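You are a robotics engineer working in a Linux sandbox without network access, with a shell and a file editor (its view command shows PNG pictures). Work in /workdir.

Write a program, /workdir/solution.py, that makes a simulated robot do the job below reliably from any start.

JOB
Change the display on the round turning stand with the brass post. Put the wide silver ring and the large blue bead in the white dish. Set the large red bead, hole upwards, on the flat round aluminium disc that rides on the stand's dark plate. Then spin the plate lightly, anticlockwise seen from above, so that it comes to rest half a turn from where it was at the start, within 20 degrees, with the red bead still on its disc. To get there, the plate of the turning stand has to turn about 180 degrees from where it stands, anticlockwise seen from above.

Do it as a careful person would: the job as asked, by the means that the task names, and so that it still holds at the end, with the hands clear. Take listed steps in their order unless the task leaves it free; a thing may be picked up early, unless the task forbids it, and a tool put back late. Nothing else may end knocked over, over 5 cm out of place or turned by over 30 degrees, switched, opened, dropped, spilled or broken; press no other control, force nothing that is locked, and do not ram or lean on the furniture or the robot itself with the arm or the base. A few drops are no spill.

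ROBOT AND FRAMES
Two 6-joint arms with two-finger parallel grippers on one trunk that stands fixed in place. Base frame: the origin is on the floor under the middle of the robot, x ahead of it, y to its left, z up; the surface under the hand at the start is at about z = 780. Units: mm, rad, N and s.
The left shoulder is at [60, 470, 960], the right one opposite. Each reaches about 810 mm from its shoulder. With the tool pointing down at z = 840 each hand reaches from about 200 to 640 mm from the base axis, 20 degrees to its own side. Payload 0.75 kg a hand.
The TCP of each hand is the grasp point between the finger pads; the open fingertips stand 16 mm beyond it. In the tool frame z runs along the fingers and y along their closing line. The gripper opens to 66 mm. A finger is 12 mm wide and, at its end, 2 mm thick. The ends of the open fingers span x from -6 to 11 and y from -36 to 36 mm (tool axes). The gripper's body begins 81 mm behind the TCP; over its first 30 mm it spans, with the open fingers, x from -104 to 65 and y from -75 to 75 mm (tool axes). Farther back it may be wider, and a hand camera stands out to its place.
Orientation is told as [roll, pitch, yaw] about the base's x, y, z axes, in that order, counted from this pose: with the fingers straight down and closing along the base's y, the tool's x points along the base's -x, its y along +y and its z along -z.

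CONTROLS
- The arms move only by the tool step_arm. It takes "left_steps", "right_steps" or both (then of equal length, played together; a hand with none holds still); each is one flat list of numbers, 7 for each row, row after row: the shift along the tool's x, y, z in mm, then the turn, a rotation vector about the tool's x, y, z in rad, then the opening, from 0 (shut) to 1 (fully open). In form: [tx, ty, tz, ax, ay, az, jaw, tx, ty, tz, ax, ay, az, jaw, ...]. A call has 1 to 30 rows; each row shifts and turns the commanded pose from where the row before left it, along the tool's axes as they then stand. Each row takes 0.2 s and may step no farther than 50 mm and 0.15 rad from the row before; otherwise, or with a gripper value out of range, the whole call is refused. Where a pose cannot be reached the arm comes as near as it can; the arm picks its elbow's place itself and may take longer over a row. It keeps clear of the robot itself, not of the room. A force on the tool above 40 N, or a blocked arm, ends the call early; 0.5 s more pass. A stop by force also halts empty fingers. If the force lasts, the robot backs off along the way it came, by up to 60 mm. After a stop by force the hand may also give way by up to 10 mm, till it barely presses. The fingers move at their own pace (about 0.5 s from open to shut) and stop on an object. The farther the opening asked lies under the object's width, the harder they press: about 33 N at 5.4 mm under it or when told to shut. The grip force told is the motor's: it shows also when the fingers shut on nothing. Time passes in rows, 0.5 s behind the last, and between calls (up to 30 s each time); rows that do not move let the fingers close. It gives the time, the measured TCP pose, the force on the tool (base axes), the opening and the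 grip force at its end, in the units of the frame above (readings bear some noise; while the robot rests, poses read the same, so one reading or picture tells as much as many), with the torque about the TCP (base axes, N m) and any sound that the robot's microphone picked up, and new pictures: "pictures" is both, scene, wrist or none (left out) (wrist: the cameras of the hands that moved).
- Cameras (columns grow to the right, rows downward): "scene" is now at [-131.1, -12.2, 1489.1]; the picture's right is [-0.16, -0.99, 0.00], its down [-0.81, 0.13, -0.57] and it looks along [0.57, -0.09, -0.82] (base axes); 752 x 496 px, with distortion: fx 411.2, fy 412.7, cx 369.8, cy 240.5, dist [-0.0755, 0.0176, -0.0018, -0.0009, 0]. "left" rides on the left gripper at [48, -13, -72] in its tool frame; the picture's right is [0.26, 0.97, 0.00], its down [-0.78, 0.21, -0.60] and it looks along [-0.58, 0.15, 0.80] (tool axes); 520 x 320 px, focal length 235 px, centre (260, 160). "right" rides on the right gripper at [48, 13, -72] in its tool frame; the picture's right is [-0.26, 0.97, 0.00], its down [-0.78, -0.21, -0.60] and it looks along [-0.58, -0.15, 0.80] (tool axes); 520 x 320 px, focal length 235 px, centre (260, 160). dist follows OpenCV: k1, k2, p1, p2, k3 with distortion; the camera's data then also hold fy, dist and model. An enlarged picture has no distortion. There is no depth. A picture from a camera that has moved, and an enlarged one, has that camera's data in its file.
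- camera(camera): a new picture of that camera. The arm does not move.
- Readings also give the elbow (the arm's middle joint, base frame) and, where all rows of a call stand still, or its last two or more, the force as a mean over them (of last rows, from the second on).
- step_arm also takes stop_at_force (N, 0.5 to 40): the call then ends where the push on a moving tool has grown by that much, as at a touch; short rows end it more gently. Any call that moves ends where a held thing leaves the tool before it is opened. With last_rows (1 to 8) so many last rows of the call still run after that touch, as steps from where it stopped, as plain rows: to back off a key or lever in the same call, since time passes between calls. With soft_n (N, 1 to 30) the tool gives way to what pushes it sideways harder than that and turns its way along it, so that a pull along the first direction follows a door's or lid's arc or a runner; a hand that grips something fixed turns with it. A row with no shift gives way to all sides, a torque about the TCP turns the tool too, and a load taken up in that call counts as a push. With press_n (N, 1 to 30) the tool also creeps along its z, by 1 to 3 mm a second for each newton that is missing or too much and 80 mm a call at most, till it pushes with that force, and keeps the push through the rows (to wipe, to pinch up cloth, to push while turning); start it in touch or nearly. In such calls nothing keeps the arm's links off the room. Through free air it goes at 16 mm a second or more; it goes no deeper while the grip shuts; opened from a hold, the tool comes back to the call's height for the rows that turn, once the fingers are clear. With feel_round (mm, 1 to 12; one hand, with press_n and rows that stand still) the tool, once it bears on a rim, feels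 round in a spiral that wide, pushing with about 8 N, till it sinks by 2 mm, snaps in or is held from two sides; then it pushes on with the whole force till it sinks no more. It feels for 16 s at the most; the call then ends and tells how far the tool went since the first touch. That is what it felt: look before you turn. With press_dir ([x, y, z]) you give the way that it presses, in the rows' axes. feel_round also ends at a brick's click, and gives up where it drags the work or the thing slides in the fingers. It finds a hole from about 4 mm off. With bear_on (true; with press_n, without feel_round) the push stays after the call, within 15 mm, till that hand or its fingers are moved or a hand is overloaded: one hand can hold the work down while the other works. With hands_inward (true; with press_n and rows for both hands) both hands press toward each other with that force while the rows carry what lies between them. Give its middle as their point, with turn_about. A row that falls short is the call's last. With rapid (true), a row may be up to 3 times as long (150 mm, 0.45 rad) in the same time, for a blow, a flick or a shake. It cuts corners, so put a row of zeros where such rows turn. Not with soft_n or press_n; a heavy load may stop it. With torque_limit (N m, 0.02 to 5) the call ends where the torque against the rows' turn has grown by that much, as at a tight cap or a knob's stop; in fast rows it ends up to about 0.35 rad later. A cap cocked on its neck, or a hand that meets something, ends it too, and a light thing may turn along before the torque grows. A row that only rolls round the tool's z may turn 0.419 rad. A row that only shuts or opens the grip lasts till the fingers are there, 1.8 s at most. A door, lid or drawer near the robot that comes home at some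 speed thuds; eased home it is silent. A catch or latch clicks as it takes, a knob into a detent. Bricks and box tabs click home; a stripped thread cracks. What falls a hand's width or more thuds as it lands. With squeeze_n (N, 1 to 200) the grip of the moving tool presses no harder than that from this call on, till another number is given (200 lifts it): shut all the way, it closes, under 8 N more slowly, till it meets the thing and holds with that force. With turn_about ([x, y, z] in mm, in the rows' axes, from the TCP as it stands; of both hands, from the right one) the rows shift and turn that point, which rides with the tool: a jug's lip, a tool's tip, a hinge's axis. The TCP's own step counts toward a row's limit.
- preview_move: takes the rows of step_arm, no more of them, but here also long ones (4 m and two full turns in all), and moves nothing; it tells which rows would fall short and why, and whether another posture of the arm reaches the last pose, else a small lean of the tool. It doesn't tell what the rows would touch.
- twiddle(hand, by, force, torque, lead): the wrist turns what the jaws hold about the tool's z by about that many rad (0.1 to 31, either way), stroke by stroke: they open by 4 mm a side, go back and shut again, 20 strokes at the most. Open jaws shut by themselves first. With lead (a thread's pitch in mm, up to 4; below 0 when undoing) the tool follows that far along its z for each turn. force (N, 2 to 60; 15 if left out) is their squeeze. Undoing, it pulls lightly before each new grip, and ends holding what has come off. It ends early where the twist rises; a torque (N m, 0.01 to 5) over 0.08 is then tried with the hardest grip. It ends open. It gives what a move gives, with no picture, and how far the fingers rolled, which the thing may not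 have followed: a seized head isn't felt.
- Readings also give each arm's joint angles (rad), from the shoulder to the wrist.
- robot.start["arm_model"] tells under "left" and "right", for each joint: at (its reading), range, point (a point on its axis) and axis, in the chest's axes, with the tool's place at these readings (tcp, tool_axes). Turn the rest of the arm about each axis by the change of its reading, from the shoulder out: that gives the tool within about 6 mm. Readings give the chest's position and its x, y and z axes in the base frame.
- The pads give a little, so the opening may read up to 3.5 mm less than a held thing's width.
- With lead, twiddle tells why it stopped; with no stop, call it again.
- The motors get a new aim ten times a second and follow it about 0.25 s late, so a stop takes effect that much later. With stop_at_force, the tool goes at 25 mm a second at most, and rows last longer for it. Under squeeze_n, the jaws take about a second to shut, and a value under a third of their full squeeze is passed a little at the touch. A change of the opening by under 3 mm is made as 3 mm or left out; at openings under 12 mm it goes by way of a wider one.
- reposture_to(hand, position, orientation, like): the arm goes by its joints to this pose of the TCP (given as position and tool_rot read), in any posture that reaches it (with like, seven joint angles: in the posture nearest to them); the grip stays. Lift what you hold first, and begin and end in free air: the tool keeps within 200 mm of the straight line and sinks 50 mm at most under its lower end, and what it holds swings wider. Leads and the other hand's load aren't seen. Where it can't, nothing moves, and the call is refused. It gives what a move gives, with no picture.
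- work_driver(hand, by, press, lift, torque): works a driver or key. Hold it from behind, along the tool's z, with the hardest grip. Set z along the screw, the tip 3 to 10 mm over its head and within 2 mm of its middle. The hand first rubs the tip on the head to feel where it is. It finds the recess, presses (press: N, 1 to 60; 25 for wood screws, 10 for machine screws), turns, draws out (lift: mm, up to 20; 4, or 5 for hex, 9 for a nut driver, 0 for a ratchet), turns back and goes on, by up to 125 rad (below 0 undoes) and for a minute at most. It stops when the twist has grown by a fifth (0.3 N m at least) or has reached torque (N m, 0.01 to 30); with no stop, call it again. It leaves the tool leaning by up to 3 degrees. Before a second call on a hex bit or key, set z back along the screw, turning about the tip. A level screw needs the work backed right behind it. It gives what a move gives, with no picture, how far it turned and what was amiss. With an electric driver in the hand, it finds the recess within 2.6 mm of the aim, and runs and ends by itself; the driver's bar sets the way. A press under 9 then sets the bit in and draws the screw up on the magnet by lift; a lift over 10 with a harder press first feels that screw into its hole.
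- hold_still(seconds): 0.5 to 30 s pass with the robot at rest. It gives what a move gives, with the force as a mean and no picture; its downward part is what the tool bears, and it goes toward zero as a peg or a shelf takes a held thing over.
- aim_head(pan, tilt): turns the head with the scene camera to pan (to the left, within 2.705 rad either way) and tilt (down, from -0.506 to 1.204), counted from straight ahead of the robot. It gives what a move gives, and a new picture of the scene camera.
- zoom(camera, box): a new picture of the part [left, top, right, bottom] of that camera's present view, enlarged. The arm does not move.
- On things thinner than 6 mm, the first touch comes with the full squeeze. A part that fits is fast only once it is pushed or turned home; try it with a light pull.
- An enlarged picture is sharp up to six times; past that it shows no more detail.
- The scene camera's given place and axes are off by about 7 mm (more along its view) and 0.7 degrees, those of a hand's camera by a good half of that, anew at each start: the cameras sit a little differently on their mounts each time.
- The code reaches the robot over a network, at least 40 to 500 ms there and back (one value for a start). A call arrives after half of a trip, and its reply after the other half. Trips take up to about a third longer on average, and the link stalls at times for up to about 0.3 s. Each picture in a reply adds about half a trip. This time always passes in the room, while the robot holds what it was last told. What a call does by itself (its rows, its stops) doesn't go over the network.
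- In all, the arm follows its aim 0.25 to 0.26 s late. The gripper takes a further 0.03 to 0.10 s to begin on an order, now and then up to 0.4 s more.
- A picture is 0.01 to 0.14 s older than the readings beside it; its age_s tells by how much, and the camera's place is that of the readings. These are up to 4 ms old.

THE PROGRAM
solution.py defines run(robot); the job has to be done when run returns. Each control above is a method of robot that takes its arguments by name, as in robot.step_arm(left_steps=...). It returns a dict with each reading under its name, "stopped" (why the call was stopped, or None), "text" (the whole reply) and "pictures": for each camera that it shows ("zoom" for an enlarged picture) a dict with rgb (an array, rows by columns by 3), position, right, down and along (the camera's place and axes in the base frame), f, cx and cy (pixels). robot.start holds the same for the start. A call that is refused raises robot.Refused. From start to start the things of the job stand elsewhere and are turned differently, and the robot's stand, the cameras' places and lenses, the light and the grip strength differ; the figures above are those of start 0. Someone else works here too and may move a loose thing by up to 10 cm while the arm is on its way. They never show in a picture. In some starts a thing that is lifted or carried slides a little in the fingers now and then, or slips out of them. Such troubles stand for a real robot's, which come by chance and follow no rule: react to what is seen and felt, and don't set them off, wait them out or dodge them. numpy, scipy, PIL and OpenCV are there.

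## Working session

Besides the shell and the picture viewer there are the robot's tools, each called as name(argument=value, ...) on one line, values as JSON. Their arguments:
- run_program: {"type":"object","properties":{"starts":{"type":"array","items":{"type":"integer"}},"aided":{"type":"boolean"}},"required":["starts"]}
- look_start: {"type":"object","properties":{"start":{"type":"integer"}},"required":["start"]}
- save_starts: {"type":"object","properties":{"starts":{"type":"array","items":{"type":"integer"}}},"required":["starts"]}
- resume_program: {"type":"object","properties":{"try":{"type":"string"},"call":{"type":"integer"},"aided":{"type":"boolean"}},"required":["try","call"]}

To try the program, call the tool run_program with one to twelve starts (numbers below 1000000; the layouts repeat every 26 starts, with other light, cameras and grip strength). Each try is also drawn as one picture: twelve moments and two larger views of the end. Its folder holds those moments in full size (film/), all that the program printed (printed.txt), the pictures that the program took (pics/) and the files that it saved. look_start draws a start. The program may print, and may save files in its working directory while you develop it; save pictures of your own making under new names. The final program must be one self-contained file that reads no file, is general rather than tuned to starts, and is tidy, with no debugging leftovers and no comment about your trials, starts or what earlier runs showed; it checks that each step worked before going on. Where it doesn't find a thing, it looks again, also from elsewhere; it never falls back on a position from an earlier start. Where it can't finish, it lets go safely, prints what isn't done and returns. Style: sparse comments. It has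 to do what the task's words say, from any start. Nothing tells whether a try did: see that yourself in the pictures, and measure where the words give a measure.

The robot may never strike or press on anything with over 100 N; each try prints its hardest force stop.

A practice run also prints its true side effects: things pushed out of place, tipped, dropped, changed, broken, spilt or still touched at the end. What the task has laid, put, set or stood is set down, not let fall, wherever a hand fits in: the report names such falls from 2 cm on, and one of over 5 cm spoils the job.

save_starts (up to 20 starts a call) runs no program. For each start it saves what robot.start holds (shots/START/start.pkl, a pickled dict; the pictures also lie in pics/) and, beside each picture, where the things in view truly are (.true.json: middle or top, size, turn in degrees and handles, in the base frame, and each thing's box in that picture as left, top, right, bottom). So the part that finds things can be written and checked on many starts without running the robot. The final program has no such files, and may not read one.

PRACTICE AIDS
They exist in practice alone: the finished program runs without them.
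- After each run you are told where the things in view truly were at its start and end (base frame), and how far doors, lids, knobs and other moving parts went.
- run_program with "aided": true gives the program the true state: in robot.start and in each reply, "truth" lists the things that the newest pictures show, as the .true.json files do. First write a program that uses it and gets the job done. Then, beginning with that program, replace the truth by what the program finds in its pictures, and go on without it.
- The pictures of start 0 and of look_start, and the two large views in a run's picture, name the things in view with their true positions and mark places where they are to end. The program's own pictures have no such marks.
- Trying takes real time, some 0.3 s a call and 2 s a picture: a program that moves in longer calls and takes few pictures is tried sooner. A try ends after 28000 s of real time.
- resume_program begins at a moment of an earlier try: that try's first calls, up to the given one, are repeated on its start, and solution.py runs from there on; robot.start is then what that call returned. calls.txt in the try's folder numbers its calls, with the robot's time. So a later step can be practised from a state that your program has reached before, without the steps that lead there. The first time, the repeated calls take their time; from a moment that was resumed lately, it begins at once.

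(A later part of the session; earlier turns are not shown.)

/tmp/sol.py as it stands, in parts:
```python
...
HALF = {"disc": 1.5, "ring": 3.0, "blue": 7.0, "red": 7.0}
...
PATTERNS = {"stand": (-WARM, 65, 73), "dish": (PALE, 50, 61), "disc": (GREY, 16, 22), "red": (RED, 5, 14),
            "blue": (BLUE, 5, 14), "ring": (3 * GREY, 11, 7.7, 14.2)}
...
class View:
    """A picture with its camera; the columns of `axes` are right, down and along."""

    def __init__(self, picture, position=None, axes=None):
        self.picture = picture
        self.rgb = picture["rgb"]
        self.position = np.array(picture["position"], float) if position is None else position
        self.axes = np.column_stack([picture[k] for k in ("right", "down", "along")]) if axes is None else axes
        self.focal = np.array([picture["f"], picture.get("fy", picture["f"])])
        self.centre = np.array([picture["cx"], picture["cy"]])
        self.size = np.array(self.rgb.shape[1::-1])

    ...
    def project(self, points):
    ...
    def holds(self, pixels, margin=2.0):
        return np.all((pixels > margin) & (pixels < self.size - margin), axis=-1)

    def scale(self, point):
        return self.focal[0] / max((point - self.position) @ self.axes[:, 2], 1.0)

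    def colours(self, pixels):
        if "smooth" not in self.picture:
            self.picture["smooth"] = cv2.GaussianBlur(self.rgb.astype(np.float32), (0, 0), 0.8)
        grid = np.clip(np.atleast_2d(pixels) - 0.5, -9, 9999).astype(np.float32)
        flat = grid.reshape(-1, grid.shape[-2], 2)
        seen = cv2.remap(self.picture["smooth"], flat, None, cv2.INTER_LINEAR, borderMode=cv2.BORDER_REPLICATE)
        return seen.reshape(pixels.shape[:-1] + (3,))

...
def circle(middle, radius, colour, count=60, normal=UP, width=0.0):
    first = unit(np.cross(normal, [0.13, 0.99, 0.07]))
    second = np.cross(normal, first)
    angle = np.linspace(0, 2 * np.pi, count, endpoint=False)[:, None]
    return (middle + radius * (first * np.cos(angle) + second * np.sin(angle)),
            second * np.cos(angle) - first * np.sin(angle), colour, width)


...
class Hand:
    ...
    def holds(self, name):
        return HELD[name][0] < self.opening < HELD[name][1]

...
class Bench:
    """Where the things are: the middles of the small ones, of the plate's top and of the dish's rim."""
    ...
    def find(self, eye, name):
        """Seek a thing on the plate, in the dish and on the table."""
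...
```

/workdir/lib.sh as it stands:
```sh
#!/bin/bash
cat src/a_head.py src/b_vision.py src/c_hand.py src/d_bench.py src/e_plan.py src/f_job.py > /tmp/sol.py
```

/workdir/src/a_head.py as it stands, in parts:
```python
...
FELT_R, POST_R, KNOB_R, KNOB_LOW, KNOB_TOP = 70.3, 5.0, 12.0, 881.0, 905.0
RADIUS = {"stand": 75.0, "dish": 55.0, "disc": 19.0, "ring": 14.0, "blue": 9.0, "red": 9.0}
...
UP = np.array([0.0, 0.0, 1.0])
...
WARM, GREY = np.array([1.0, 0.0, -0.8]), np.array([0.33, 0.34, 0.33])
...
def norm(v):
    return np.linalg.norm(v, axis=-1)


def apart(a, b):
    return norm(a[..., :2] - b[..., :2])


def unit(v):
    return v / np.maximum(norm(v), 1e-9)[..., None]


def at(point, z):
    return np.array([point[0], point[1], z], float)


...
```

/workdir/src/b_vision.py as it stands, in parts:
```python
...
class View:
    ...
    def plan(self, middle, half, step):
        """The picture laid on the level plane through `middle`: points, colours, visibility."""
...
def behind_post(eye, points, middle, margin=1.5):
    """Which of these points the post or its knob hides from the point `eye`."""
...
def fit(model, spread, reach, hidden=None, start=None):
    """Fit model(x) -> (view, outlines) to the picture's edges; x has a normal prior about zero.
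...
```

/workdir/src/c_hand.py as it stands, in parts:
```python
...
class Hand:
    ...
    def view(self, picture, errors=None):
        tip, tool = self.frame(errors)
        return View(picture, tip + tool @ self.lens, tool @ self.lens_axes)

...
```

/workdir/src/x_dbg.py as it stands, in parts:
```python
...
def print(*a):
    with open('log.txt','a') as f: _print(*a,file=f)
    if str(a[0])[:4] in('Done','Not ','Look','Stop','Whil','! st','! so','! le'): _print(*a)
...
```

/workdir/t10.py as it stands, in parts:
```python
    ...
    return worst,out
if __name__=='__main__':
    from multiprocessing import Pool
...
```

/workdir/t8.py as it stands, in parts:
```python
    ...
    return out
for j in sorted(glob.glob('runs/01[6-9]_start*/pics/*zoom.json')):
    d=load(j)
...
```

```bash
cd /workdir && for s in 134 136 130; do echo == $s; grep -vE "^ (look.*OK|closed|lens)" $(find runs/021_start$s -name log.txt) | sed 's/  */ /g; s/\[ /[/g; s/None missing \[\]//' | cut -c1-230; done
```

```text
== 134
SEEN stand [366.7 -1.8 812. ] dish [279.6 212.3 804. ] disc [322.9 -23.6 813.5] red [306.8 -217. 787. ] blue [389.2 -60.9 819. ] ring [386. 46.5 815. ] hole 8 turned 0.0  call 6 t 0
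* plan ring left 8.0 [385.9 45.4 812.8] p 0.15 82 dish [289.9 202. 788.8] p 0.15 130
 lower 0.8 [1.8 -0.7]
 lower 1.1 [0.8 -2.6]
SEEN stand [366.6 -1.8 812. ] dish [280.6 213. 804. ] disc [320.5 -18.4 813.5] red [306.8 -216.9 787. ] blue [382.3 -63. 819. ] ring [290.3 198.8 791. ] hole 8 turned -6.7  call 38 t 0
* plan blue right 1.1 [383.1 -62. 815.5] p 0.3 231 stand [291.6 89.6 783.5] p 0.3 232
 look 13 r stand FAILED [7 11] rest [0 1] tip [0.9 -0. 0.4] tgt [0. -0.] call 58
 lower 0.0 [1. 0.4]
SEEN stand [366.7 -1.9 812. ] dish [280.6 213. 804. ] disc [350.8 -22.7 813.5] red [306.7 -216.9 787. ] blue [293.9 89. 787. ] ring [290.3 198.8 791. ] hole 7 turned -6.7  call 69 t 0
* plan blue left 8.4 [294.3 88.3 782.8] p 0.15 121 dish [268.1 225.5 790.8] p 0.15 130
 lower 0.6 [1.3 -0.1]
 lower -0.1 [1.6 -2.3]
SEEN stand [366.7 -1.9 812. ] dish [280.6 212.9 804. ] disc [350.8 -22.7 813.5] red [306.6 -216.9 787. ] blue [267.6 225.2 795. ] ring [290.3 198.6 791. ] hole 7 turned -6.7  call 99 t 0
* plan red right 8.1 [307.6 -215.9 783.5] p 0.3 225 disc [351.6 -21.5 818.5] p 0.3 236
 lower -0.7 [0.1 1.7]
 lower 1.0 [1.1 2.5]
SEEN stand [366.7 -1.9 812. ] dish [280.7 212.9 804. ] disc [351.9 -21.9 813.5] red [354.5 -19.5 822. ] blue [267.7 225.2 795. ] ring [290.3 198.7 791. ] hole 8 turned -5.8  call 124 t 0
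SEEN stand [368.1 0.5 812. ] dish [280.7 212.9 804. ] disc [380.4 21.1 813.5] red [380.2 18.2 822. ] blue [267.6 225.2 795. ] ring [290.3 198.8 791. ] hole 6 turned 179.8  call 142 t 0
Done; the plate turned 180 degrees.
== 136
SEEN stand [353.4 4.4 812. ] dish [349. 210.1 804. ] disc [312.6 33.1 813.5] red [226.2 -137.8 787. ] blue [353.3 -53.6 819. ] ring [387.5 43.8 815. ] hole 3 turned 0.0  call 6 t 0
* plan ring left 7.9 [387.1 42.8 812.8] p 0.15 67 dish [340.3 218.9 788.8] p 0.15 138
 lower 0.3 [1.6 -0.8]
 lower 0.6 [1.7 -1.7]
SEEN stand [353.4 4.3 812. ] dish [349.1 210. 804. ] disc [318.2 39.7 813.5] red [226.2 -137.8 787. ] blue [343.1 -52.6 819. ] ring [341.1 216.8 791. ] hole 3 turned -10.0  call 41 t 0
* plan blue left 1.2 [345.1 -52.7 816.9] p 0.6 178 dish [363.3 195.3 792.9] p 0.6 122
 lower -0.7 [1.4 -0.5]
SEEN stand [353.4 4.4 812. ] dish [349.1 210.1 804. ] disc [318.1 39.7 813.5] red [226.2 -137.9 787. ] blue [364.3 196.9 795. ] ring [341.2 216.8 791. ] hole 5 turned -9.9  call 71 t 0
* plan red left 7.1 [226.7 -139.6 784.2] p 0.45 105 disc [319. 38.1 819.2] p 0.45 120
 lower -2.5 [3.4 -0.8]
 lower 3.6 [1.4 -2.9]
SEEN stand [353.4 4.3 812. ] dish [349.1 210. 804. ] disc [317.9 36.5 813.5] red [321.7 33.7 822. ] blue [364.4 196.8 795. ] ring [341.1 216.9 791. ] hole 5 turned -7.1  call 105 t 0
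SEEN stand [352.3 4.8 812. ] dish [349.1 210.1 804. ] disc [396.5 -10.8 813.5] red [393.7 -10.7 822. ] blue [364.5 196.9 795. ] ring [341.2 216.7 791. ] hole 5 turned 195.7  call 120 t 0
SEEN stand [352.1 4.9 812. ] dish [349.1 210. 804. ] disc [392.1 -20.4 813.5] red [389.4 -19. 822. ] blue [364.5 196.8 795. ] ring [341.1 216.9 791. ] hole 4 turned 182.7  call 138 t 0
Done; the plate turned 183 degrees.
== 130
SEEN stand [387.3 0.3 812. ] dish [415.4 238.4 804. ] disc [346.4 25.5 813.5] red [331.7 -99.7 787. ] blue [446.1 -18.8 819. ] ring [426.9 34.1 815. ] hole 10 turned 0.0  call 5 t 0
* plan ring left 7.4 [426.7 32.2 813.5] p 0.3 85 dish [426.6 227.8 789.5] p 0.3 146
 lower 2.1 [1.6 -0.8]
 lower 0.4 [1.7 -2.3]
* missing after scene ['ring']
* missing after left ['ring']
SEEN stand [387.4 0.3 812. ] dish [416. 238.2 804. ] disc [347.2 26.7 813.5] red [331.7 -99.7 787. ] blue [445.5 -20.7 819. ] ring [422.8 218.6 791. ] hole 7 turned -1.7  call 47 t 87
* plan blue left 1.0 [444.7 -22.7 817.5] p 0.75 68 dish [430.1 253.1 793.5] p 0.75 239
 look 10 l blue FAILED [15 48] rest [54 79] tip [0.1 -0.1 0. ] tgt [1. 0.6] call 51
Looking again, because the blue bead is not where it was
* missing after scene ['ring']
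SEEN stand [387.4 0.3 812. ] dish [416. 238.2 804. ] disc [347.2 26.6 813.5] red [331.8 -99.7 787. ] blue [445.4 -20.7 819. ] ring [518.7 -101.4 783. ] hole 7 turned -1.7  call 65 t 127
* plan blue left 0.1 [444.7 -22.6 817.5] p 0.75 68 dish [430.5 223.5 793.5] p 0.75 131
 look 14 l blue FAILED [14 48] rest [86 137] tip [-0.2 0.1 -0.2] tgt [0.7 1.1] call 69
Looking again, because the blue bead is not where it was
* missing after scene ['ring']
* missing after left ['ring']
SEEN stand [387.4 0.3 812. ] dish [416. 238.2 804. ] disc [347.2 26.6 813.5] red [332.2 -99.5 787. ] blue [445.4 -20.7 819. ] ring [423.8 217.8 791. ] hole 7 turned -1.7  call 85 t 168
* plan blue right -0.7 [445.3 -18.9 816.2] p 0.45 274 stand [312.6 92.1 784.2] p 0.45 230
 look 23 r stand FAILED [7 8] rest [67 106] tip [-0. 0. 0.1] tgt [-0. 0.] call 109
 lower -0.5 [0. 0.4]
* missing after scene ['ring']
* missing after left ['ring']
SEEN stand [387.4 0.3 812. ] dish [416. 238.2 804. ] disc [347.4 26.9 813.5] red [332.1 -99.7 787. ] blue [308.3 92.3 787. ] ring [423.3 218. 791. ] hole 9 turned -2.0  call 126 t 248
* plan blue left 8.3 [308.7 91.6 782.8] p 0.15 123 dish [403.4 250.7 790.8] p 0.15 132
 lower 0.1 [1. -1.8]
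 lower -0.8 [0.8 -1.1]
SEEN stand [387.4 0.3 812. ] dish [416. 238.2 804. ] disc [347.4 26.9 813.5] red [332. -99.6 787. ] blue [404.4 250.1 795. ] ring [425.7 225.1 791. ] hole 9 turned -2.0  call 157 t 0
* plan red right 7.7 [332.8 -98.5 783.5] p 0.3 233 disc [348.7 26.9 818.5] p 0.3 179
 lower 0.5 [1.3 3.2]
 lower 0.4 [0.7 0.9]
* missing after scene ['ring']
* missing after left ['ring']
SEEN stand [387.4 0.3 812. ] dish [416. 238.2 804. ] disc [348.1 28. 813.5] red [350.8 26.9 822. ] blue [404.4 250.1 795. ] ring [423.6 218.2 791. ] hole 7 turned -3.6  call 196 t 373
SEEN stand [387.6 0.8 812. ] dish [416. 238.2 804. ] disc [427.8 -24.4 813.5] red [427.3 -25.1 822. ] blue [404.5 250.2 795. ] ring [425.5 225.2 791. ] hole 9 turned 179.4  call 212 t 0
Done; the plate turned 179 degrees.
```

```bash
cd /workdir && ls runs/021_start130/pics/*.png | xargs -n1 basename | tr '\n' ' ' | cut -c1-900; echo; ls runs/021_start134/pics/*.png | xargs -n1 basename | tr '\n' ' '| cut -c1-700; cat > mont.py <<'E'
import sys,cv2,numpy as np
out,cols,w=sys.argv[1],int(sys.argv[2]),int(sys.argv[3]); ims=[]
for f in sys.argv[4:]:
    im=cv2.imread(f); h=int(w*0.64); s=min(w/im.shape[1],h/im.shape[0]); im=cv2.resize(im,None,fx=s,fy=s,interpolation=cv2.INTER_AREA if s<1 else cv2.INTER_CUBIC)
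    c=np.zeros((h,w,3),np.uint8); c[:im.shape[0],:im.shape[1]]=im[:h,:w]; cv2.putText(c,f.split('/')[-1],(4,14),0,0.5,(0,255,255),1); ims.append(c)
while len(ims)%cols: ims.append(np.zeros_like(ims[0]))
cv2.imwrite(out,np.vstack([np.hstack(ims[i:i+cols]) for i in range(0,len(ims),cols)]))
E
```

```text
000_left.png 000_right.png 000_scene.png 004_scene.png 005_zoom.png 006_zoom.png 009_zoom.png 011_left.png 014_left.png 017_left.png 019_left.png 022_left.png 032_left.png 037_left.png 046_scene.png 047_zoom.png 048_zoom.png 051_left.png 052_zoom.png 053_zoom.png 056_left.png 057_zoom.png 058_zoom.png 063_left.png 065_left.png 070_scene.png 071_zoom.png 072_zoom.png 074_left.png 076_zoom.png 077_zoom.png 078_zoom.png 079_zoom.png 081_left.png 086_left.png 088_left.png 092_scene.png 093_zoom.png 094_zoom.png 096_left.png 097_zoom.png 098_zoom.png 099_zoom.png 100_zoom.png 103_left.png 104_zoom.png 105_zoom.png 109_zoom.png 112_right.png 114_right.png 117_right.png 119_right.png 125_right.png 132_right.png 135_right.png 143_scene.png 144_zoom.png 145_zoom.png 147_left.png 148_zoom.png 150_left.png 151_zoom.png 153_zoom.png 156_left.png 159_left.png 164_left.png 173_left.png 179_left.png 18

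000_left.png 000_right.png 000_scene.png 004_scene.png 005_zoom.png 006_zoom.png 007_zoom.png 010_zoom.png 012_left.png 015_left.png 018_left.png 020_left.png 024_left.png 032_left.png 035_left.png 045_scene.png 046_zoom.png 047_zoom.png 048_zoom.png 050_zoom.png 053_right.png 055_right.png 058_right.png 061_right.png 063_right.png 070_right.png 073_right.png 084_scene.png 085_zoom.png 086_zoom.png 087_zoom.png 090_left.png 092_left.png 099_left.png 108_left.png 111_left.png 119_scene.png 120_zoom.png 121_zoom.png 122_zoom.png 124_right.png 127_right.png 131_right.png 138_right.png 141_right.png 149_scene.png 150_zoom.png 151_zoom.png 153_right.png 159_right.png 169_scene.png 170_zoom.png 17
```

```bash
cd /workdir/runs/021_start130/pics && python /workdir/mont.py /tmp/m.png 3 520 046_scene.png 047_zoom.png 048_zoom.png 065_left.png 088_left.png 074_left.png 076_zoom.png 078_zoom.png 079_zoom.png
```

```text
(no output)
```

View /tmp/m.png

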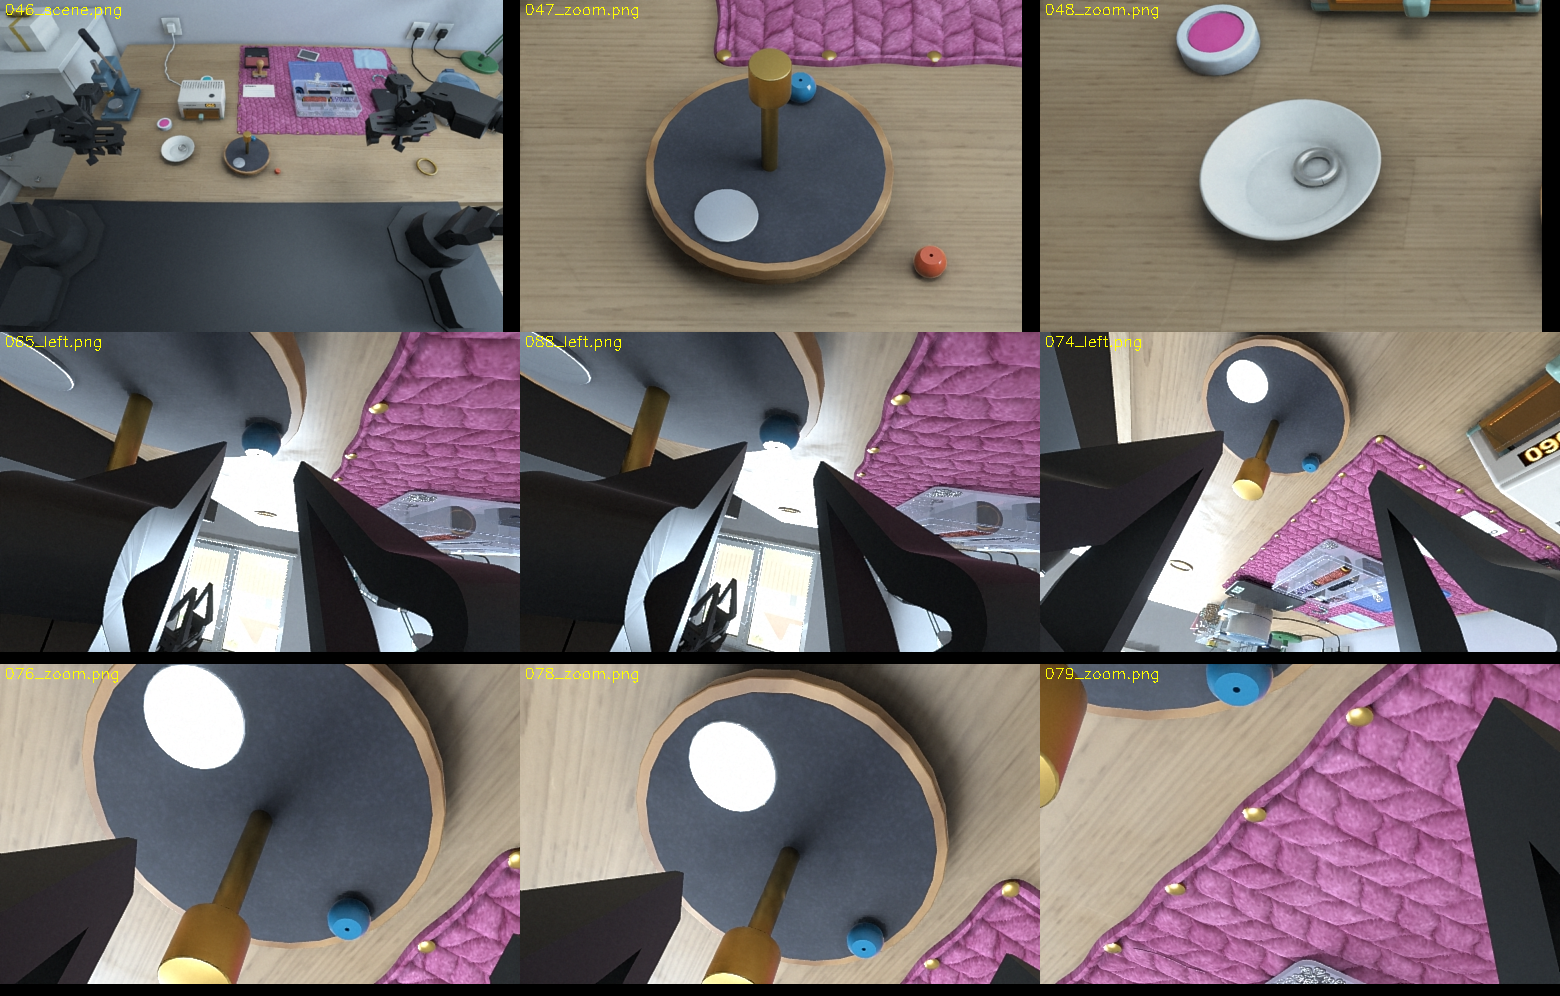

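```bash
cd /workdir && cat t7.py; python - <<'E'
import cv2,numpy as np
a=cv2.imread('runs/021_start130/pics/065_left.png'); b=cv2.imread('runs/021_start130/pics/048_zoom.png'); print(b.shape)
c=a[70:150,220:310].astype(np.float32); 
blue=c[...,::-1]@np.array([-1,.2,.8]); g=np.clip(blue*2.5+60,0,255).astype(np.uint8)
A=cv2.resize(c.astype(np.uint8),None,fx=5,fy=5,interpolation=cv2.INTER_CUBIC); G=cv2.cvtColor(cv2.resize(g,None,fx=5,fy=5,interpolation=cv2.INTER_CUBIC),cv2.COLOR_GRAY2BGR)
B=cv2.resize(b[195:305,355:475],(436,400),interpolation=cv2.INTER_CUBIC)
cv2.imwrite('/tmp/m.png',np.hstack([A,G,B])); print(a[105,261],a[90,261],a[100,235],a[100,290])
E
grep -E "look (7|8|9|10|11|12|13|14) " $(find runs/021_start130 -name log.txt) | sed 's/  */ /g'
```

```text
import pickle,numpy as np,cv2,glob,sys,json,time
sys.path.insert(0,'/tmp')
from sol import *
np.set_printoptions(precision=1,suppress=True,linewidth=200)
class Mock:
    hidden=None
    def __init__(s,pics): s.views=[View(p) for p in pics]; s.wide=s.views[0]
    def close(s,point,radius):
        for v in s.views[::-1]:
            if v.holds(v.project(point),min(radius,60)*v.scale(point)*0.7): return v
        return s.wide
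for f in sorted(glob.glob('runs/01[27]*/scene.pkl')):
    print(f)
    for k,(pics,T) in enumerate(pickle.load(open(f,'rb'))):
        b=Bench(); e=Mock(pics); out=[]; t=time.time()
        for n in PATTERNS:
            e.hidden=b.covered; b.find(e,n)
            if n in b.places:
                d=(b.places[n]-np.array(T[n]['centre']))[:2]
                if n=='stand': d0=d
                else: d=d-d0
                out.append(f"{n[:2]} {d[0]:.1f},{d[1]:.1f}{" %.0f"%np.degrees(np.arccos(b.hole[2])) if n=="red" else ""}")
            else: out.append(f"{n} MISSING")
        if k in(0,1,3) or 'MISS' in ''.join(out) or k>=4: print(k,' | '.join(out),f'{time.time()-t:.1f}s')
(497, 752, 3)
[80 61 37] [31 26 20] [125 113 102] [225 221 220]
 look 7 l stand OK [121 124] rest [143 143] tip [-0. 0.4 1.3] tgt [-0. -0.1] call 40
 look 8 l stand OK [130 130] rest [143 145] tip [ 0.4 -1. 0.1] tgt [-0.1 0.1] call 44
 look 9 l blue OK [35 48] rest [ 95 142] tip [ 0.9 -0.6 -1.5] tgt [-3.1 0.4] call 49
 look 10 l blue FAILED [15 48] rest [54 79] tip [ 0.1 -0.1 0. ] tgt [1. 0.6] call 51
 look 11 l stand OK [122 130] rest [96 96] tip [22.3 -3.7 11.1] tgt [-0. -0.] call 58
 look 12 l stand OK [129 129] rest [178 187] tip [-0.1 0.7 -1.7] tgt [-0. 0.] call 64
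 look 13 l blue OK [27 48] rest [121 189] tip [ 1. -1.7 -0.2] tgt [-2.7 -0.1] call 67
 look 14 l blue FAILED [14 48] rest [ 86 137] tip [-0.2 0.1 -0.2] tgt [0.7 1.1] call 69
```

View /tmp/m.png

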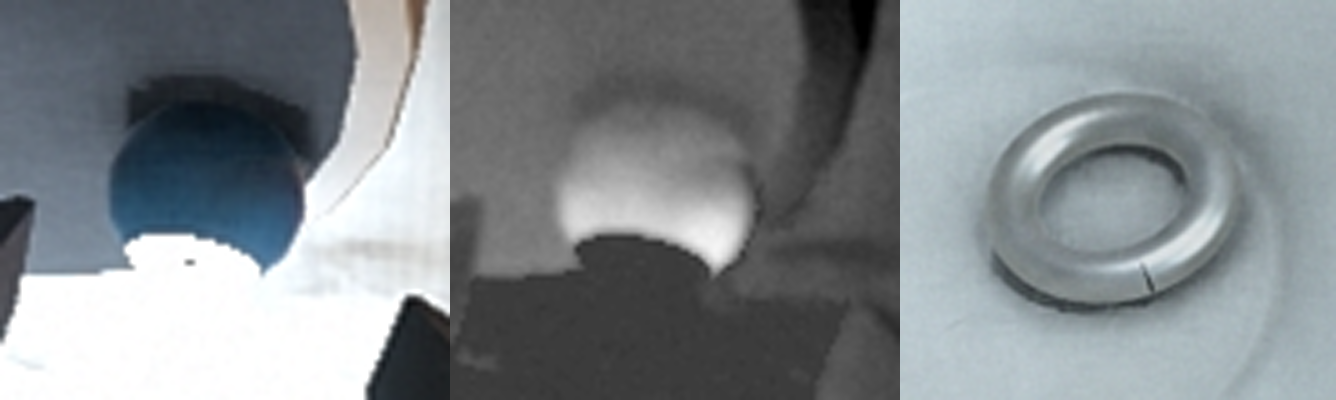

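```bash
cd /workdir && cat > t11.py <<'E'
import numpy as np,cv2,glob,sys,json,os,re
sys.path.insert(0,'/tmp')
import sol as S
from sol import *
np.set_printoptions(precision=1,suppress=True,linewidth=200)
def load(j):
    d=json.load(open(j)); d['rgb']=cv2.imread(j[:-5]+'.png')[...,::-1].copy(); return d
class Mock:
    def __init__(s,pics):
        s.wide=View(pics[0]); s.views=[View(p,s.wide.position,s.wide.axes) for p in pics[1:]]
    def close(s,point,radius):
        for k in (1,0.5):
            for v in s.views:
                if v.holds(v.project(point),radius*v.scale(point)*k): return v
        return s.wide
def groups(d):
    js=sorted(glob.glob(d+'/pics/*.json')); out=[]; cur=None
    for j in js:
        if j.endswith('scene.json') and not j.endswith('000_scene.json'): cur=[j]; out.append(cur)
        elif cur and j.endswith('zoom.json') and json.load(open(j))['position'][2]>1300: cur.append(j)
    return out
LOG=[]
_fit=S.fit
def fit_(*a,**k):
    r=_fit(*a,**k); LOG.append(r[2].sum(0)); return r
S.fit=fit_
def one(g):
    b=Bench(); e=Mock([load(j) for j in g]); e.hidden=b.covered; res={}
    for n in PATTERNS:
        LOG.clear(); ok=b.find(e,n); col=None
        if ok and n in HALF:
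            v=e.close(b.places[n],20); col=np.median(v.colours(v.project(circle(b.places[n],PATTERNS[n][1],None,24)[0])),0)
        res[n]=(ok,b.places.get(n),list(LOG),col)
    return g[0],res
if __name__=='__main__':
    from multiprocessing import Pool
    import pickle
    G=[g for d in sorted(glob.glob(sys.argv[1])) if os.path.isdir(d) for g in groups(d)]
    R=Pool(2).map(one,G); pickle.dump(R,open('/tmp/R.pkl','wb')); print(len(R))
    for f,res in R:
        for n,(ok,p,log,col) in res.items():
            if not ok or log[-1][0]<0.8*log[-1][1]: print(f[5:-11].replace('/pics',''),n,'OK' if ok else 'MISSING',p,*log)
    for n in HALF:
        C=np.array([r[n][3] for _,r in R if r[n][0]])
        print(n,'R/G',np.percentile(C[:,0]/C[:,1],[0,50,100])*100,'B/G',np.percentile(C[:,2]/C[:,1],[0,50,100])*100,'R/B',np.percentile(C[:,0]/C[:,2],[0,50,100])*100)
E
./lib.sh; OMP_NUM_THREADS=1 timeout 570 python t11.py 'runs/0[12][901]_start1[1-5]?'
```

```text
173
019_start112/004 red OK [ 383.7 -279.1  787. ] [37 48]
019_start112/046 red OK [ 383.6 -279.1  787. ] [37 48]
019_start112/141 red MISSING None [19 19] [ 3 15] [19 19] [20 20] [10 48] [20 48]
019_start113/061 red OK [ 250.5 -196.7  787. ] [37 48]
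019_start113/105 red OK [ 250.5 -196.7  787. ] [36 48]
019_start115/137 red MISSING None [16 16] [22 48] [21 48] [ 9 48]
019_start116/004 stand OK [358.1 -39.4 812. ] [113 156]
019_start116/047 stand OK [358.  -39.4 812. ] [111 156]
019_start118/004 blue MISSING None [9 9] [11 48] [ 9 39] [13 48] [13 48] [14 48]
019_start118/004 ring OK [414.3  43.6 815. ] [37 48]
019_start118/047 blue MISSING None [18 18] [18 18] [ 9 48] [18 18] [14 48] [14 48]
019_start118/161 ring OK [472.8 162.8 791. ] [35 48]
019_start118/178 red MISSING None [15 15] [10 18] [21 48] [ 9 48] [10 48]
019_start119/004 red OK [ 287.1 -189.6  787. ] [36 48]
019_start119/004 ring MISSING None [17 17] [17 17]
019_start119/059 red OK [ 286.9 -189.6  787. ] [34 48]
019_start119/059 ring MISSING None
020_start121/183 red MISSING None [21 48] [20 48] [ 9 48]
020_start122/004 red OK [ 339.2 -127.2  787. ] [31 48]
020_start124/004 stand OK [ 358.4 -111.3  812. ] [120 156]
020_start124/049 stand OK [ 358.3 -111.4  812. ] [122 156]
020_start124/146 red MISSING None [21 21] [21 21] [19 48] [18 48] [18 48]
020_start128/172 red MISSING None [25 25] [25 25] [20 48] [19 48] [20 48]
020_start129/094 red OK [ 262.4 -194.   787. ] [36 48]
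020_start129/126 ring OK [457.8 114.9 791. ] [38 48]
020_start129/178 ring OK [457.8 114.8 791. ] [38 48]
021_start130/046 ring MISSING None [27 48]
021_start130/070 ring MISSING None [26 48]
021_start130/092 ring MISSING None [27 48]
021_start130/143 ring MISSING None [28 48]
021_start130/186 ring OK [425.7 225.1 791. ] [29 48]
021_start130/219 ring MISSING None [28 48]
021_start130/246 ring OK [425.5 225.2 791. ] [29 48]
021_start132/004 blue MISSING None [ 9 40] [11 48] [16 48] [12 48]
021_start132/051 blue MISSING None [ 8 39] [13 48] [14 48] [13 48]
021_start133/004 red OK [ 311.2 -227.2  787. ] [33 48]
021_start133/053 red OK [ 310.9 -227.2  787. ] [37 48]
021_start133/098 red OK [ 311.2 -227.1  787. ] [36 48]
021_start133/146 red MISSING None [18 19] [20 48] [20 48] [ 9 48]
021_start135/135 red MISSING None [18 48] [19 48] [ 8 48]
021_start137/004 ring MISSING None
021_start137/065 ring MISSING None
021_start137/107 ring OK [272.2 120.9 791. ] [33 48]
021_start137/140 ring OK [272.2 120.8 791. ] [33 48]
021_start137/158 red MISSING None [8 8] [19 48] [19 48] [10 48]
021_start137/158 ring OK [272.2 120.8 791. ] [33 48]
021_start145/004 ring MISSING None
021_start151/176 red MISSING None [25 25] [25 25] [10 20] [11 48] [20 48] [20 48]
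disc R/G [ 88.5  93.9 134. ] B/G [ 87.  106.8 115.4] R/B [ 77.8  89.  154. ]
ring R/G [ 91.1  95.5 138.7] B/G [ 61.2  99.9 108.3] R/B [ 84.6  95.6 226.5]
blue R/G [ 33.2  40.6 107.6] B/G [122.9 133.9 142.8] R/B [24.3 30.1 87.5]
red R/G [176.8 207.1 227.5] B/G [62.3 72.  81.2] R/B [218.6 285.4 354.8]
```

```bash
cd /workdir && cat > t12.py <<'E'
from t11 import *
import pickle
R=pickle.load(open('/tmp/R.pkl','rb'))
for f,r in R:
    for n,lim in (('disc',1.05),('ring',1.05),('blue',.55)):
        if r[n][0] and r[n][3][0]/r[n][3][1]>lim: print(f,n,r[n][1],r[n][3],r[n][2])
cases=[]
for f,r in R:
    p=r['ring'][1] if r['ring'][0] else (np.array([425.6,225.1,791]) if 'start130' in f and '004' not in f else None)
    if p is not None: cases.append((f,p))
seen=set(); keep=[]
for f,p in cases:
    k=(f.split('/')[1],p[2])
    if k not in seen: seen.add(k); keep.append((f,p))
res={}
for f,p in keep:
    g=[g for g in groups(os.path.dirname(os.path.dirname(f))) if g[0]==f][0]
    e=Mock([load(j) for j in g]); v=e.close(p,19)
    for w,gain in ((6,1),(5,1),(5,2),(4.4,2),(6,2)):
        def model(x):
            s=View(v.picture,v.position+x[2]*(p-v.position),v.axes); return s,[circle(p+at(x,0)+0.8*UP,11,gain*GREY,48,width=w)]
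        x,_,c=fit(model,[4,4,0.012],10,start=[1,-1,0]); res.setdefault((p[2],w,gain),[]).append((c[0,0],np.hypot(*x[:2])))
for k in sorted(res): a=np.array(res[k]); print(k,len(a),np.sort(a[:,0])[:6],a[:,1].max().round(1))
E
python t12.py
```

```text
runs/019_start115/pics/044_scene.json ring [446.1  -2.7 815. ] [102.4  73.8  45.2] [array([20, 20])]
runs/019_start115/pics/121_scene.json disc [363.4  -6.4 813.5] [165.6 152.7 164.8] [array([48, 48])]
runs/019_start117/pics/004_scene.json blue [388.4 -17.7 819. ] [ 83.4 110.9 139.5] [array([26, 26])]
runs/019_start117/pics/050_scene.json blue [388.7 -16.4 819. ] [104.3  96.9 119.2] [array([24, 24])]
runs/019_start117/pics/132_scene.json disc [311.7 -23.3 813.5] [204. 192. 203.] [array([48, 48])]
runs/019_start118/pics/161_scene.json disc [360.1  15.1 813.5] [201.2 183.9 188.3] [array([42, 48])]
runs/019_start118/pics/178_scene.json disc [470.1   2.6 813.5] [167.  124.6 108.4] [array([27, 27])]
runs/019_start119/pics/127_scene.json disc [324.7 -16.6 813.5] [209.5 194.  198.3] [array([48, 48])]
runs/020_start122/pics/150_scene.json disc [334.5  -8.8 813.5] [208.9 197.7 205.5] [array([45, 48])]
runs/020_start122/pics/165_scene.json disc [398.5  10.7 813.5] [148.4 140.6 137.5] [array([30, 30])]
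runs/020_start124/pics/131_scene.json disc [ 310.6 -127.1  813.5] [221.7 209.2 217. ] [array([44, 48])]
runs/020_start126/pics/004_scene.json ring [418.9 -52.3 815. ] [129.7 117.2  97.4] [array([21, 21])]
runs/020_start126/pics/048_scene.json ring [419.  -52.3 815. ] [127.5 115.8  95.9] [array([21, 21])]
runs/020_start126/pics/093_scene.json ring [419.  -52.3 815. ] [128.9 116.2  95.7] [array([21, 21])]
runs/020_start127/pics/132_scene.json disc [358.6 -67.3 813.5] [172.7 163.3 173.3] [array([48, 48])]
runs/020_start127/pics/148_scene.json disc [463.9 -49.2 813.5] [137.8 121.4 115.2] [array([26, 29])]
runs/020_start129/pics/178_scene.json disc [454.6 -64.1 813.5] [206.3 166.2 159.7] [array([28, 28])]
runs/021_start131/pics/174_scene.json disc [457.4 -17.3 813.5] [170.7 138.2 134.9] [array([28, 28])]
runs/021_start134/pics/149_scene.json disc [351.9 -21.9 813.5] [204.6 193.6 195.4] [array([48, 48])]
(np.float64(783.0), 4.4, 2) 1 [48.] 1.1
(np.float64(783.0), 5, 1) 1 [48.] 0.7
(np.float64(783.0), 5, 2) 1 [48.] 0.7
(np.float64(783.0), 6, 1) 1 [48.] 0.0
(np.float64(783.0), 6, 2) 1 [48.] 0.0
(np.float64(791.0), 4.4, 2) 28 [32. 34. 34. 34. 34. 35.] 1.4
(np.float64(791.0), 5, 1) 28 [27. 39. 39. 40. 40. 41.] 0.8
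(np.float64(791.0), 5, 2) 28 [28. 39. 39. 41. 41. 42.] 0.7
(np.float64(791.0), 6, 1) 28 [27. 33. 39. 40. 40. 41.] 0.1
(np.float64(791.0), 6, 2) 28 [28. 34. 41. 41. 41. 42.] 0.2
(np.float64(815.0), 4.4, 2) 25 [25. 27. 28. 33. 38. 44.] 1.4
(np.float64(815.0), 5, 1) 25 [25. 27. 28. 36. 39. 48.] 1.2
(np.float64(815.0), 5, 2) 25 [26. 27. 28. 36. 40. 48.] 1.2
(np.float64(815.0), 6, 1) 25 [26. 28. 29. 31. 43. 44.] 0.1
(np.float64(815.0), 6, 2) 25 [29. 29. 31. 31. 44. 44.] 0.1
```

```bash
cd /workdir && cat > t13.py <<'E'
from t11 import *
import pickle
R=pickle.load(open('/tmp/R.pkl','rb'))
def pattern(f,r,lo=0.8,hi=4):
    g=[g for g in groups(os.path.dirname(os.path.dirname(f))) if g[0]==f][0]
    e=Mock([load(j) for j in g]); b=Bench(); b.places.update({n:x[1] for n,x in r.items() if x[0]}); st=b.places['stand']
    v=e.close(st,75); pts,col,seen=v.plan(st,76,0.5)
    ok=seen&(apart(pts,st)<FELT_R-3)&(apart(pts,st)>9)&~behind_post(v.position,pts.reshape(-1,3),st,3).reshape(seen.shape)
    for n in HALF:
        if n in b.places:
            p=b.places[n]; ray=unit(pts-v.position); ok&=norm(np.cross(ray,p-v.position))>RADIUS[n]+4
    lv=np.log(col.mean(-1)+5).astype(np.float32); m=ok.astype(np.float32)
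    bl=lambda s: cv2.GaussianBlur(lv*m,(0,0),s*2)/np.maximum(cv2.GaussianBlur(m,(0,0),s*2),1e-3)
    d=(bl(lo)-bl(hi))*m; sd=1.5*np.median(np.abs(d[ok])); return np.clip(d/sd,-2,2),m
def corr(a,b):
    P=lambda x: cv2.warpPolar(x,(152,720),(152,152),152,cv2.INTER_LINEAR)
    w=np.arange(152); F=lambda x: np.fft.rfft(P(x),axis=0)
    c=np.fft.irfft((F(a[0])*np.conj(F(b[0]))*w).sum(1)); n=np.fft.irfft((F(a[1])*np.conj(F(b[1]))*w).sum(1))
    return c/n
if __name__=='__main__':
    runs={}
    for f,r in R: runs.setdefault(f.split('/')[1],[]).append((f,r))
    ims=[]
    for k,l in runs.items():
        P=[pattern(*x) for x in (l[0],l[-2],l[-1])]; out=k
        for a,b in ((0,1),(1,2),(0,2)):
            c=corr(P[a],P[b]); i=np.argmax(c); far=np.abs((np.arange(720)-i+360)%720-360)>14
            out+=f' | {i/2:6.1f} {c[i]:.2f} {c[far].max():.2f}'
        print(out); ims.append(np.vstack([P[0][0],P[2][0]]))
    cv2.imwrite('/tmp/m.png',np.clip(np.hstack(ims[:5])*50+128,0,255))
E
python t13.py
```

```text
019_start112 |  352.5 0.60 0.23 |  189.0 0.50 0.20 |  181.5 0.41 0.21
019_start113 |  356.0 0.68 0.12 |  178.5 0.58 0.23 |  174.5 0.56 0.15
019_start114 |  351.5 0.75 0.23 |  184.0 0.60 0.21 |  175.0 0.53 0.22
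019_start115 |  354.5 0.71 0.19 |  190.0 0.54 0.16 |  184.5 0.49 0.19
019_start116 |  359.0 0.76 0.13 |  180.5 0.54 0.19 |  179.5 0.53 0.17
019_start117 |  196.5 0.60 0.12 |  353.5 0.79 0.18 |  190.0 0.65 0.13
019_start118 |  355.5 0.74 0.15 |  187.5 0.57 0.21 |  183.0 0.58 0.15
019_start119 |  350.5 0.66 0.16 |  193.5 0.60 0.19 |  184.5 0.49 0.15
020_start120 |    0.5 0.77 0.13 |  174.0 0.60 0.21 |  174.5 0.58 0.15
020_start121 |    1.0 0.82 0.17 |  181.0 0.62 0.21 |  182.0 0.59 0.19
020_start122 |  357.0 0.77 0.15 |  182.0 0.60 0.18 |  179.0 0.53 0.20
020_start123 |  358.5 0.76 0.11 |  178.0 0.59 0.12 |  176.5 0.55 0.14
020_start124 |    9.0 0.68 0.17 |  164.0 0.54 0.22 |  172.5 0.45 0.19
020_start125 |  357.0 0.70 0.19 |    0.0 0.72 0.14 |  357.0 0.72 0.17
020_start126 |    7.5 0.70 0.24 |  172.5 0.57 0.18 |  179.5 0.56 0.19
020_start127 |  355.5 0.63 0.14 |  183.0 0.48 0.19 |  178.5 0.45 0.16
020_start128 |    4.5 0.57 0.17 |  175.5 0.46 0.16 |  180.0 0.42 0.14
020_start129 |  355.5 0.69 0.21 |  182.0 0.49 0.19 |  177.5 0.45 0.18
021_start130 |  356.5 0.72 0.21 |  183.5 0.46 0.23 |  180.0 0.41 0.24
021_start131 |  350.0 0.68 0.12 |  193.0 0.56 0.22 |  183.0 0.56 0.15
021_start132 |  359.5 0.77 0.13 |  179.0 0.56 0.22 |  178.5 0.54 0.18
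021_start133 |  354.0 0.58 0.11 |  191.0 0.46 0.19 |  184.5 0.41 0.20
021_start134 |  353.0 0.59 0.16 |  184.5 0.59 0.08 |  177.5 0.45 0.10
021_start135 |  352.5 0.65 0.19 |  178.5 0.55 0.18 |  171.5 0.49 0.18
021_start136 |  194.0 0.44 0.20 |  347.5 0.72 0.23 |  182.0 0.46 0.24
021_start137 |    7.0 0.68 0.26 |  174.0 0.58 0.25 |  181.0 0.48 0.23
021_start145 |  354.0 0.54 0.12 |  188.0 0.45 0.18 |  182.0 0.39 0.13
021_start151 |  359.0 0.75 0.14 |  177.0 0.53 0.19 |  175.5 0.53 0.19[ WARN:0@8.307] global loadsave.cpp:1063 imwrite_ Unsupported depth image for selected encoder is fallbacked to CV_8U.
```

View /tmp/m.png

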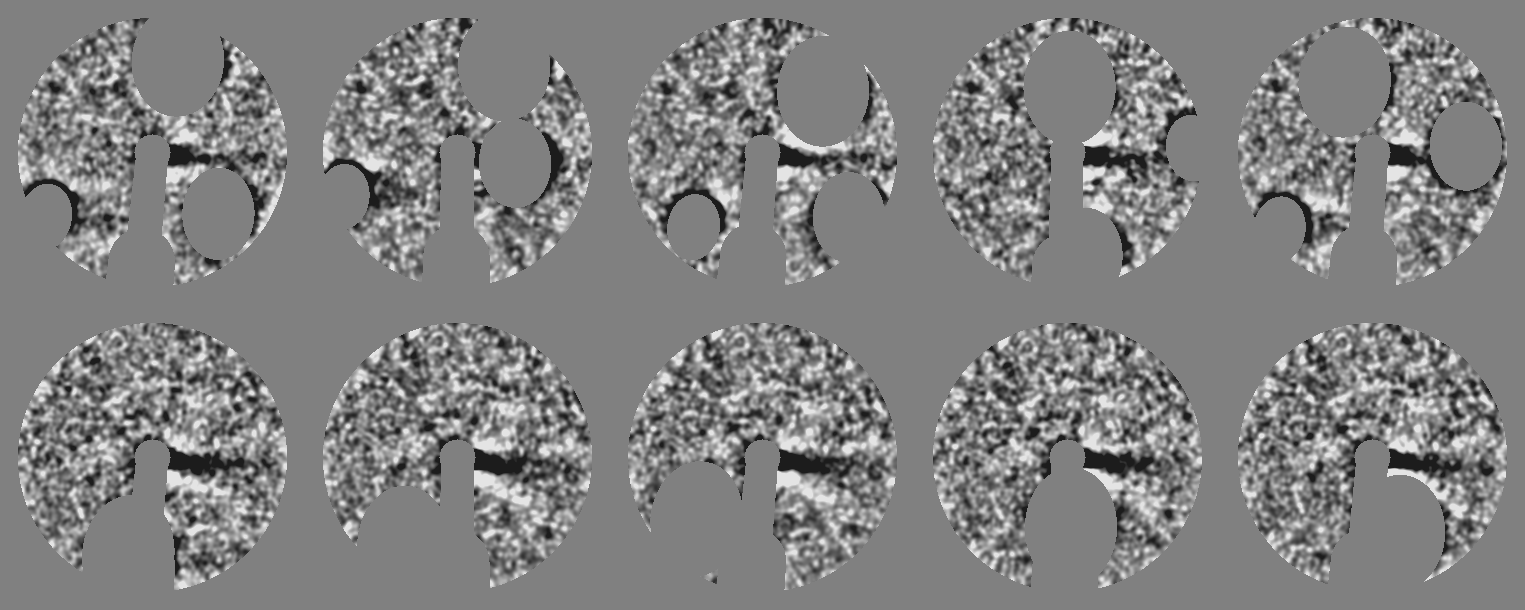

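```bash
cd /workdir && cat > t14.py <<'E'
from t11 import *
import pickle
R=pickle.load(open('/tmp/R.pkl','rb'))
def grain(view, middle,lo,hi,er,tol):
    points, colours, seen = view.plan(middle, 70, 0.5)
    level, inside = np.log(colours + 5), seen & (apart(points, middle) < FELT_R)
    bare = inside & (np.abs(level - np.median(level[inside], axis=0)).max(axis=-1) < tol)
    bare = cv2.erode(bare.astype(np.uint8), np.ones((er, er)))
    fine, coarse = (cv2.GaussianBlur(level.mean(axis=-1), (0, 0), blur) for blur in (lo, hi))
    polar = cv2.warpPolar((np.sign(fine - coarse) * bare).astype(np.float32), (140, 720), (140, 140), 140, cv2.INTER_LINEAR)
    return polar*np.sqrt(np.arange(140))
def match(a,b):
    F=lambda x: np.fft.rfft(x,axis=0)
    return np.fft.irfft((F(a)*np.conj(F(b))).sum(1))/np.sqrt((a**2).sum()*(b**2).sum())
runs={}
for f,r in R: runs.setdefault(f.split('/')[1],[]).append((f,r))
V={}
for k,l in runs.items():
    V[k]=[]
    for f,r in (l[0],l[-2],l[-1]):
        g=[g for g in groups(os.path.dirname(os.path.dirname(f))) if g[0]==f][0]
        V[k].append((Mock([load(j) for j in g]).close(r['stand'][1],75),r['stand'][1]))
for par in [(1.6,8,13,.3),(1.6,4,13,.3),(1.2,3,11,.3),(1.6,3,11,.3),(2,4,13,.3),(1.6,4,9,.3),(1.6,4,13,.2),(1.6,4,13,.45)]:
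    o=[]
    for k in V:
        P=[grain(*x,*par) for x in V[k]]
        for b in (1,2):
            c=match(P[0],P[b]); i=np.argmax(c); far=np.abs((np.arange(720)-i+360)%720-360)>14
            o.append((i/2,c[i],c[far].max()))
    o=np.array(o); print(par,'peak min %.2f second max %.2f ratio min %.1f'%(o[:,1].min(),o[:,2].max(),(o[:,1]/o[:,2]).min()),o[1::2,0][-8:])
E
python t14.py
```

```text
(1.6, 8, 13, 0.3) peak min 0.31 second max 0.26 ratio min 1.5 [178.  185.  177.5 171.5 182.  181.  182.  175.5]
(1.6, 4, 13, 0.3) peak min 0.30 second max 0.07 ratio min 6.5 [178.5 185.  177.5 171.5 182.  181.  182.  175.5]
(1.2, 3, 11, 0.3) peak min 0.28 second max 0.05 ratio min 7.1 [178.5 185.  177.5 171.5 182.  181.  182.  175.5]
(1.6, 3, 11, 0.3) peak min 0.31 second max 0.06 ratio min 6.6 [178.5 185.  177.5 171.5 182.  181.  182.  175.5]
(2, 4, 13, 0.3) peak min 0.31 second max 0.07 ratio min 5.4 [178.5 185.  177.5 171.5 182.  181.  182.  175.5]
(1.6, 4, 9, 0.3) peak min 0.33 second max 0.10 ratio min 3.5 [178.5 185.  177.5 171.5 182.  181.  182.  175.5]
(1.6, 4, 13, 0.2) peak min 0.27 second max 0.07 ratio min 5.4 [178.5 184.5 177.5 171.5 182.  181.  182.  175.5]
(1.6, 4, 13, 0.45) peak min 0.30 second max 0.07 ratio min 5.4 [178.5 185.  177.5 171.5 182.  181.  182.  175.5]
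```

```bash
cd /workdir/runs/021_start134/pics && python /workdir/mont.py /tmp/m.png 3 480 046_zoom.png 053_right.png 055_right.png 058_right.png 061_right.png 063_right.png 070_right.png 073_right.png 085_zoom.png
```

```text
(no output)
```

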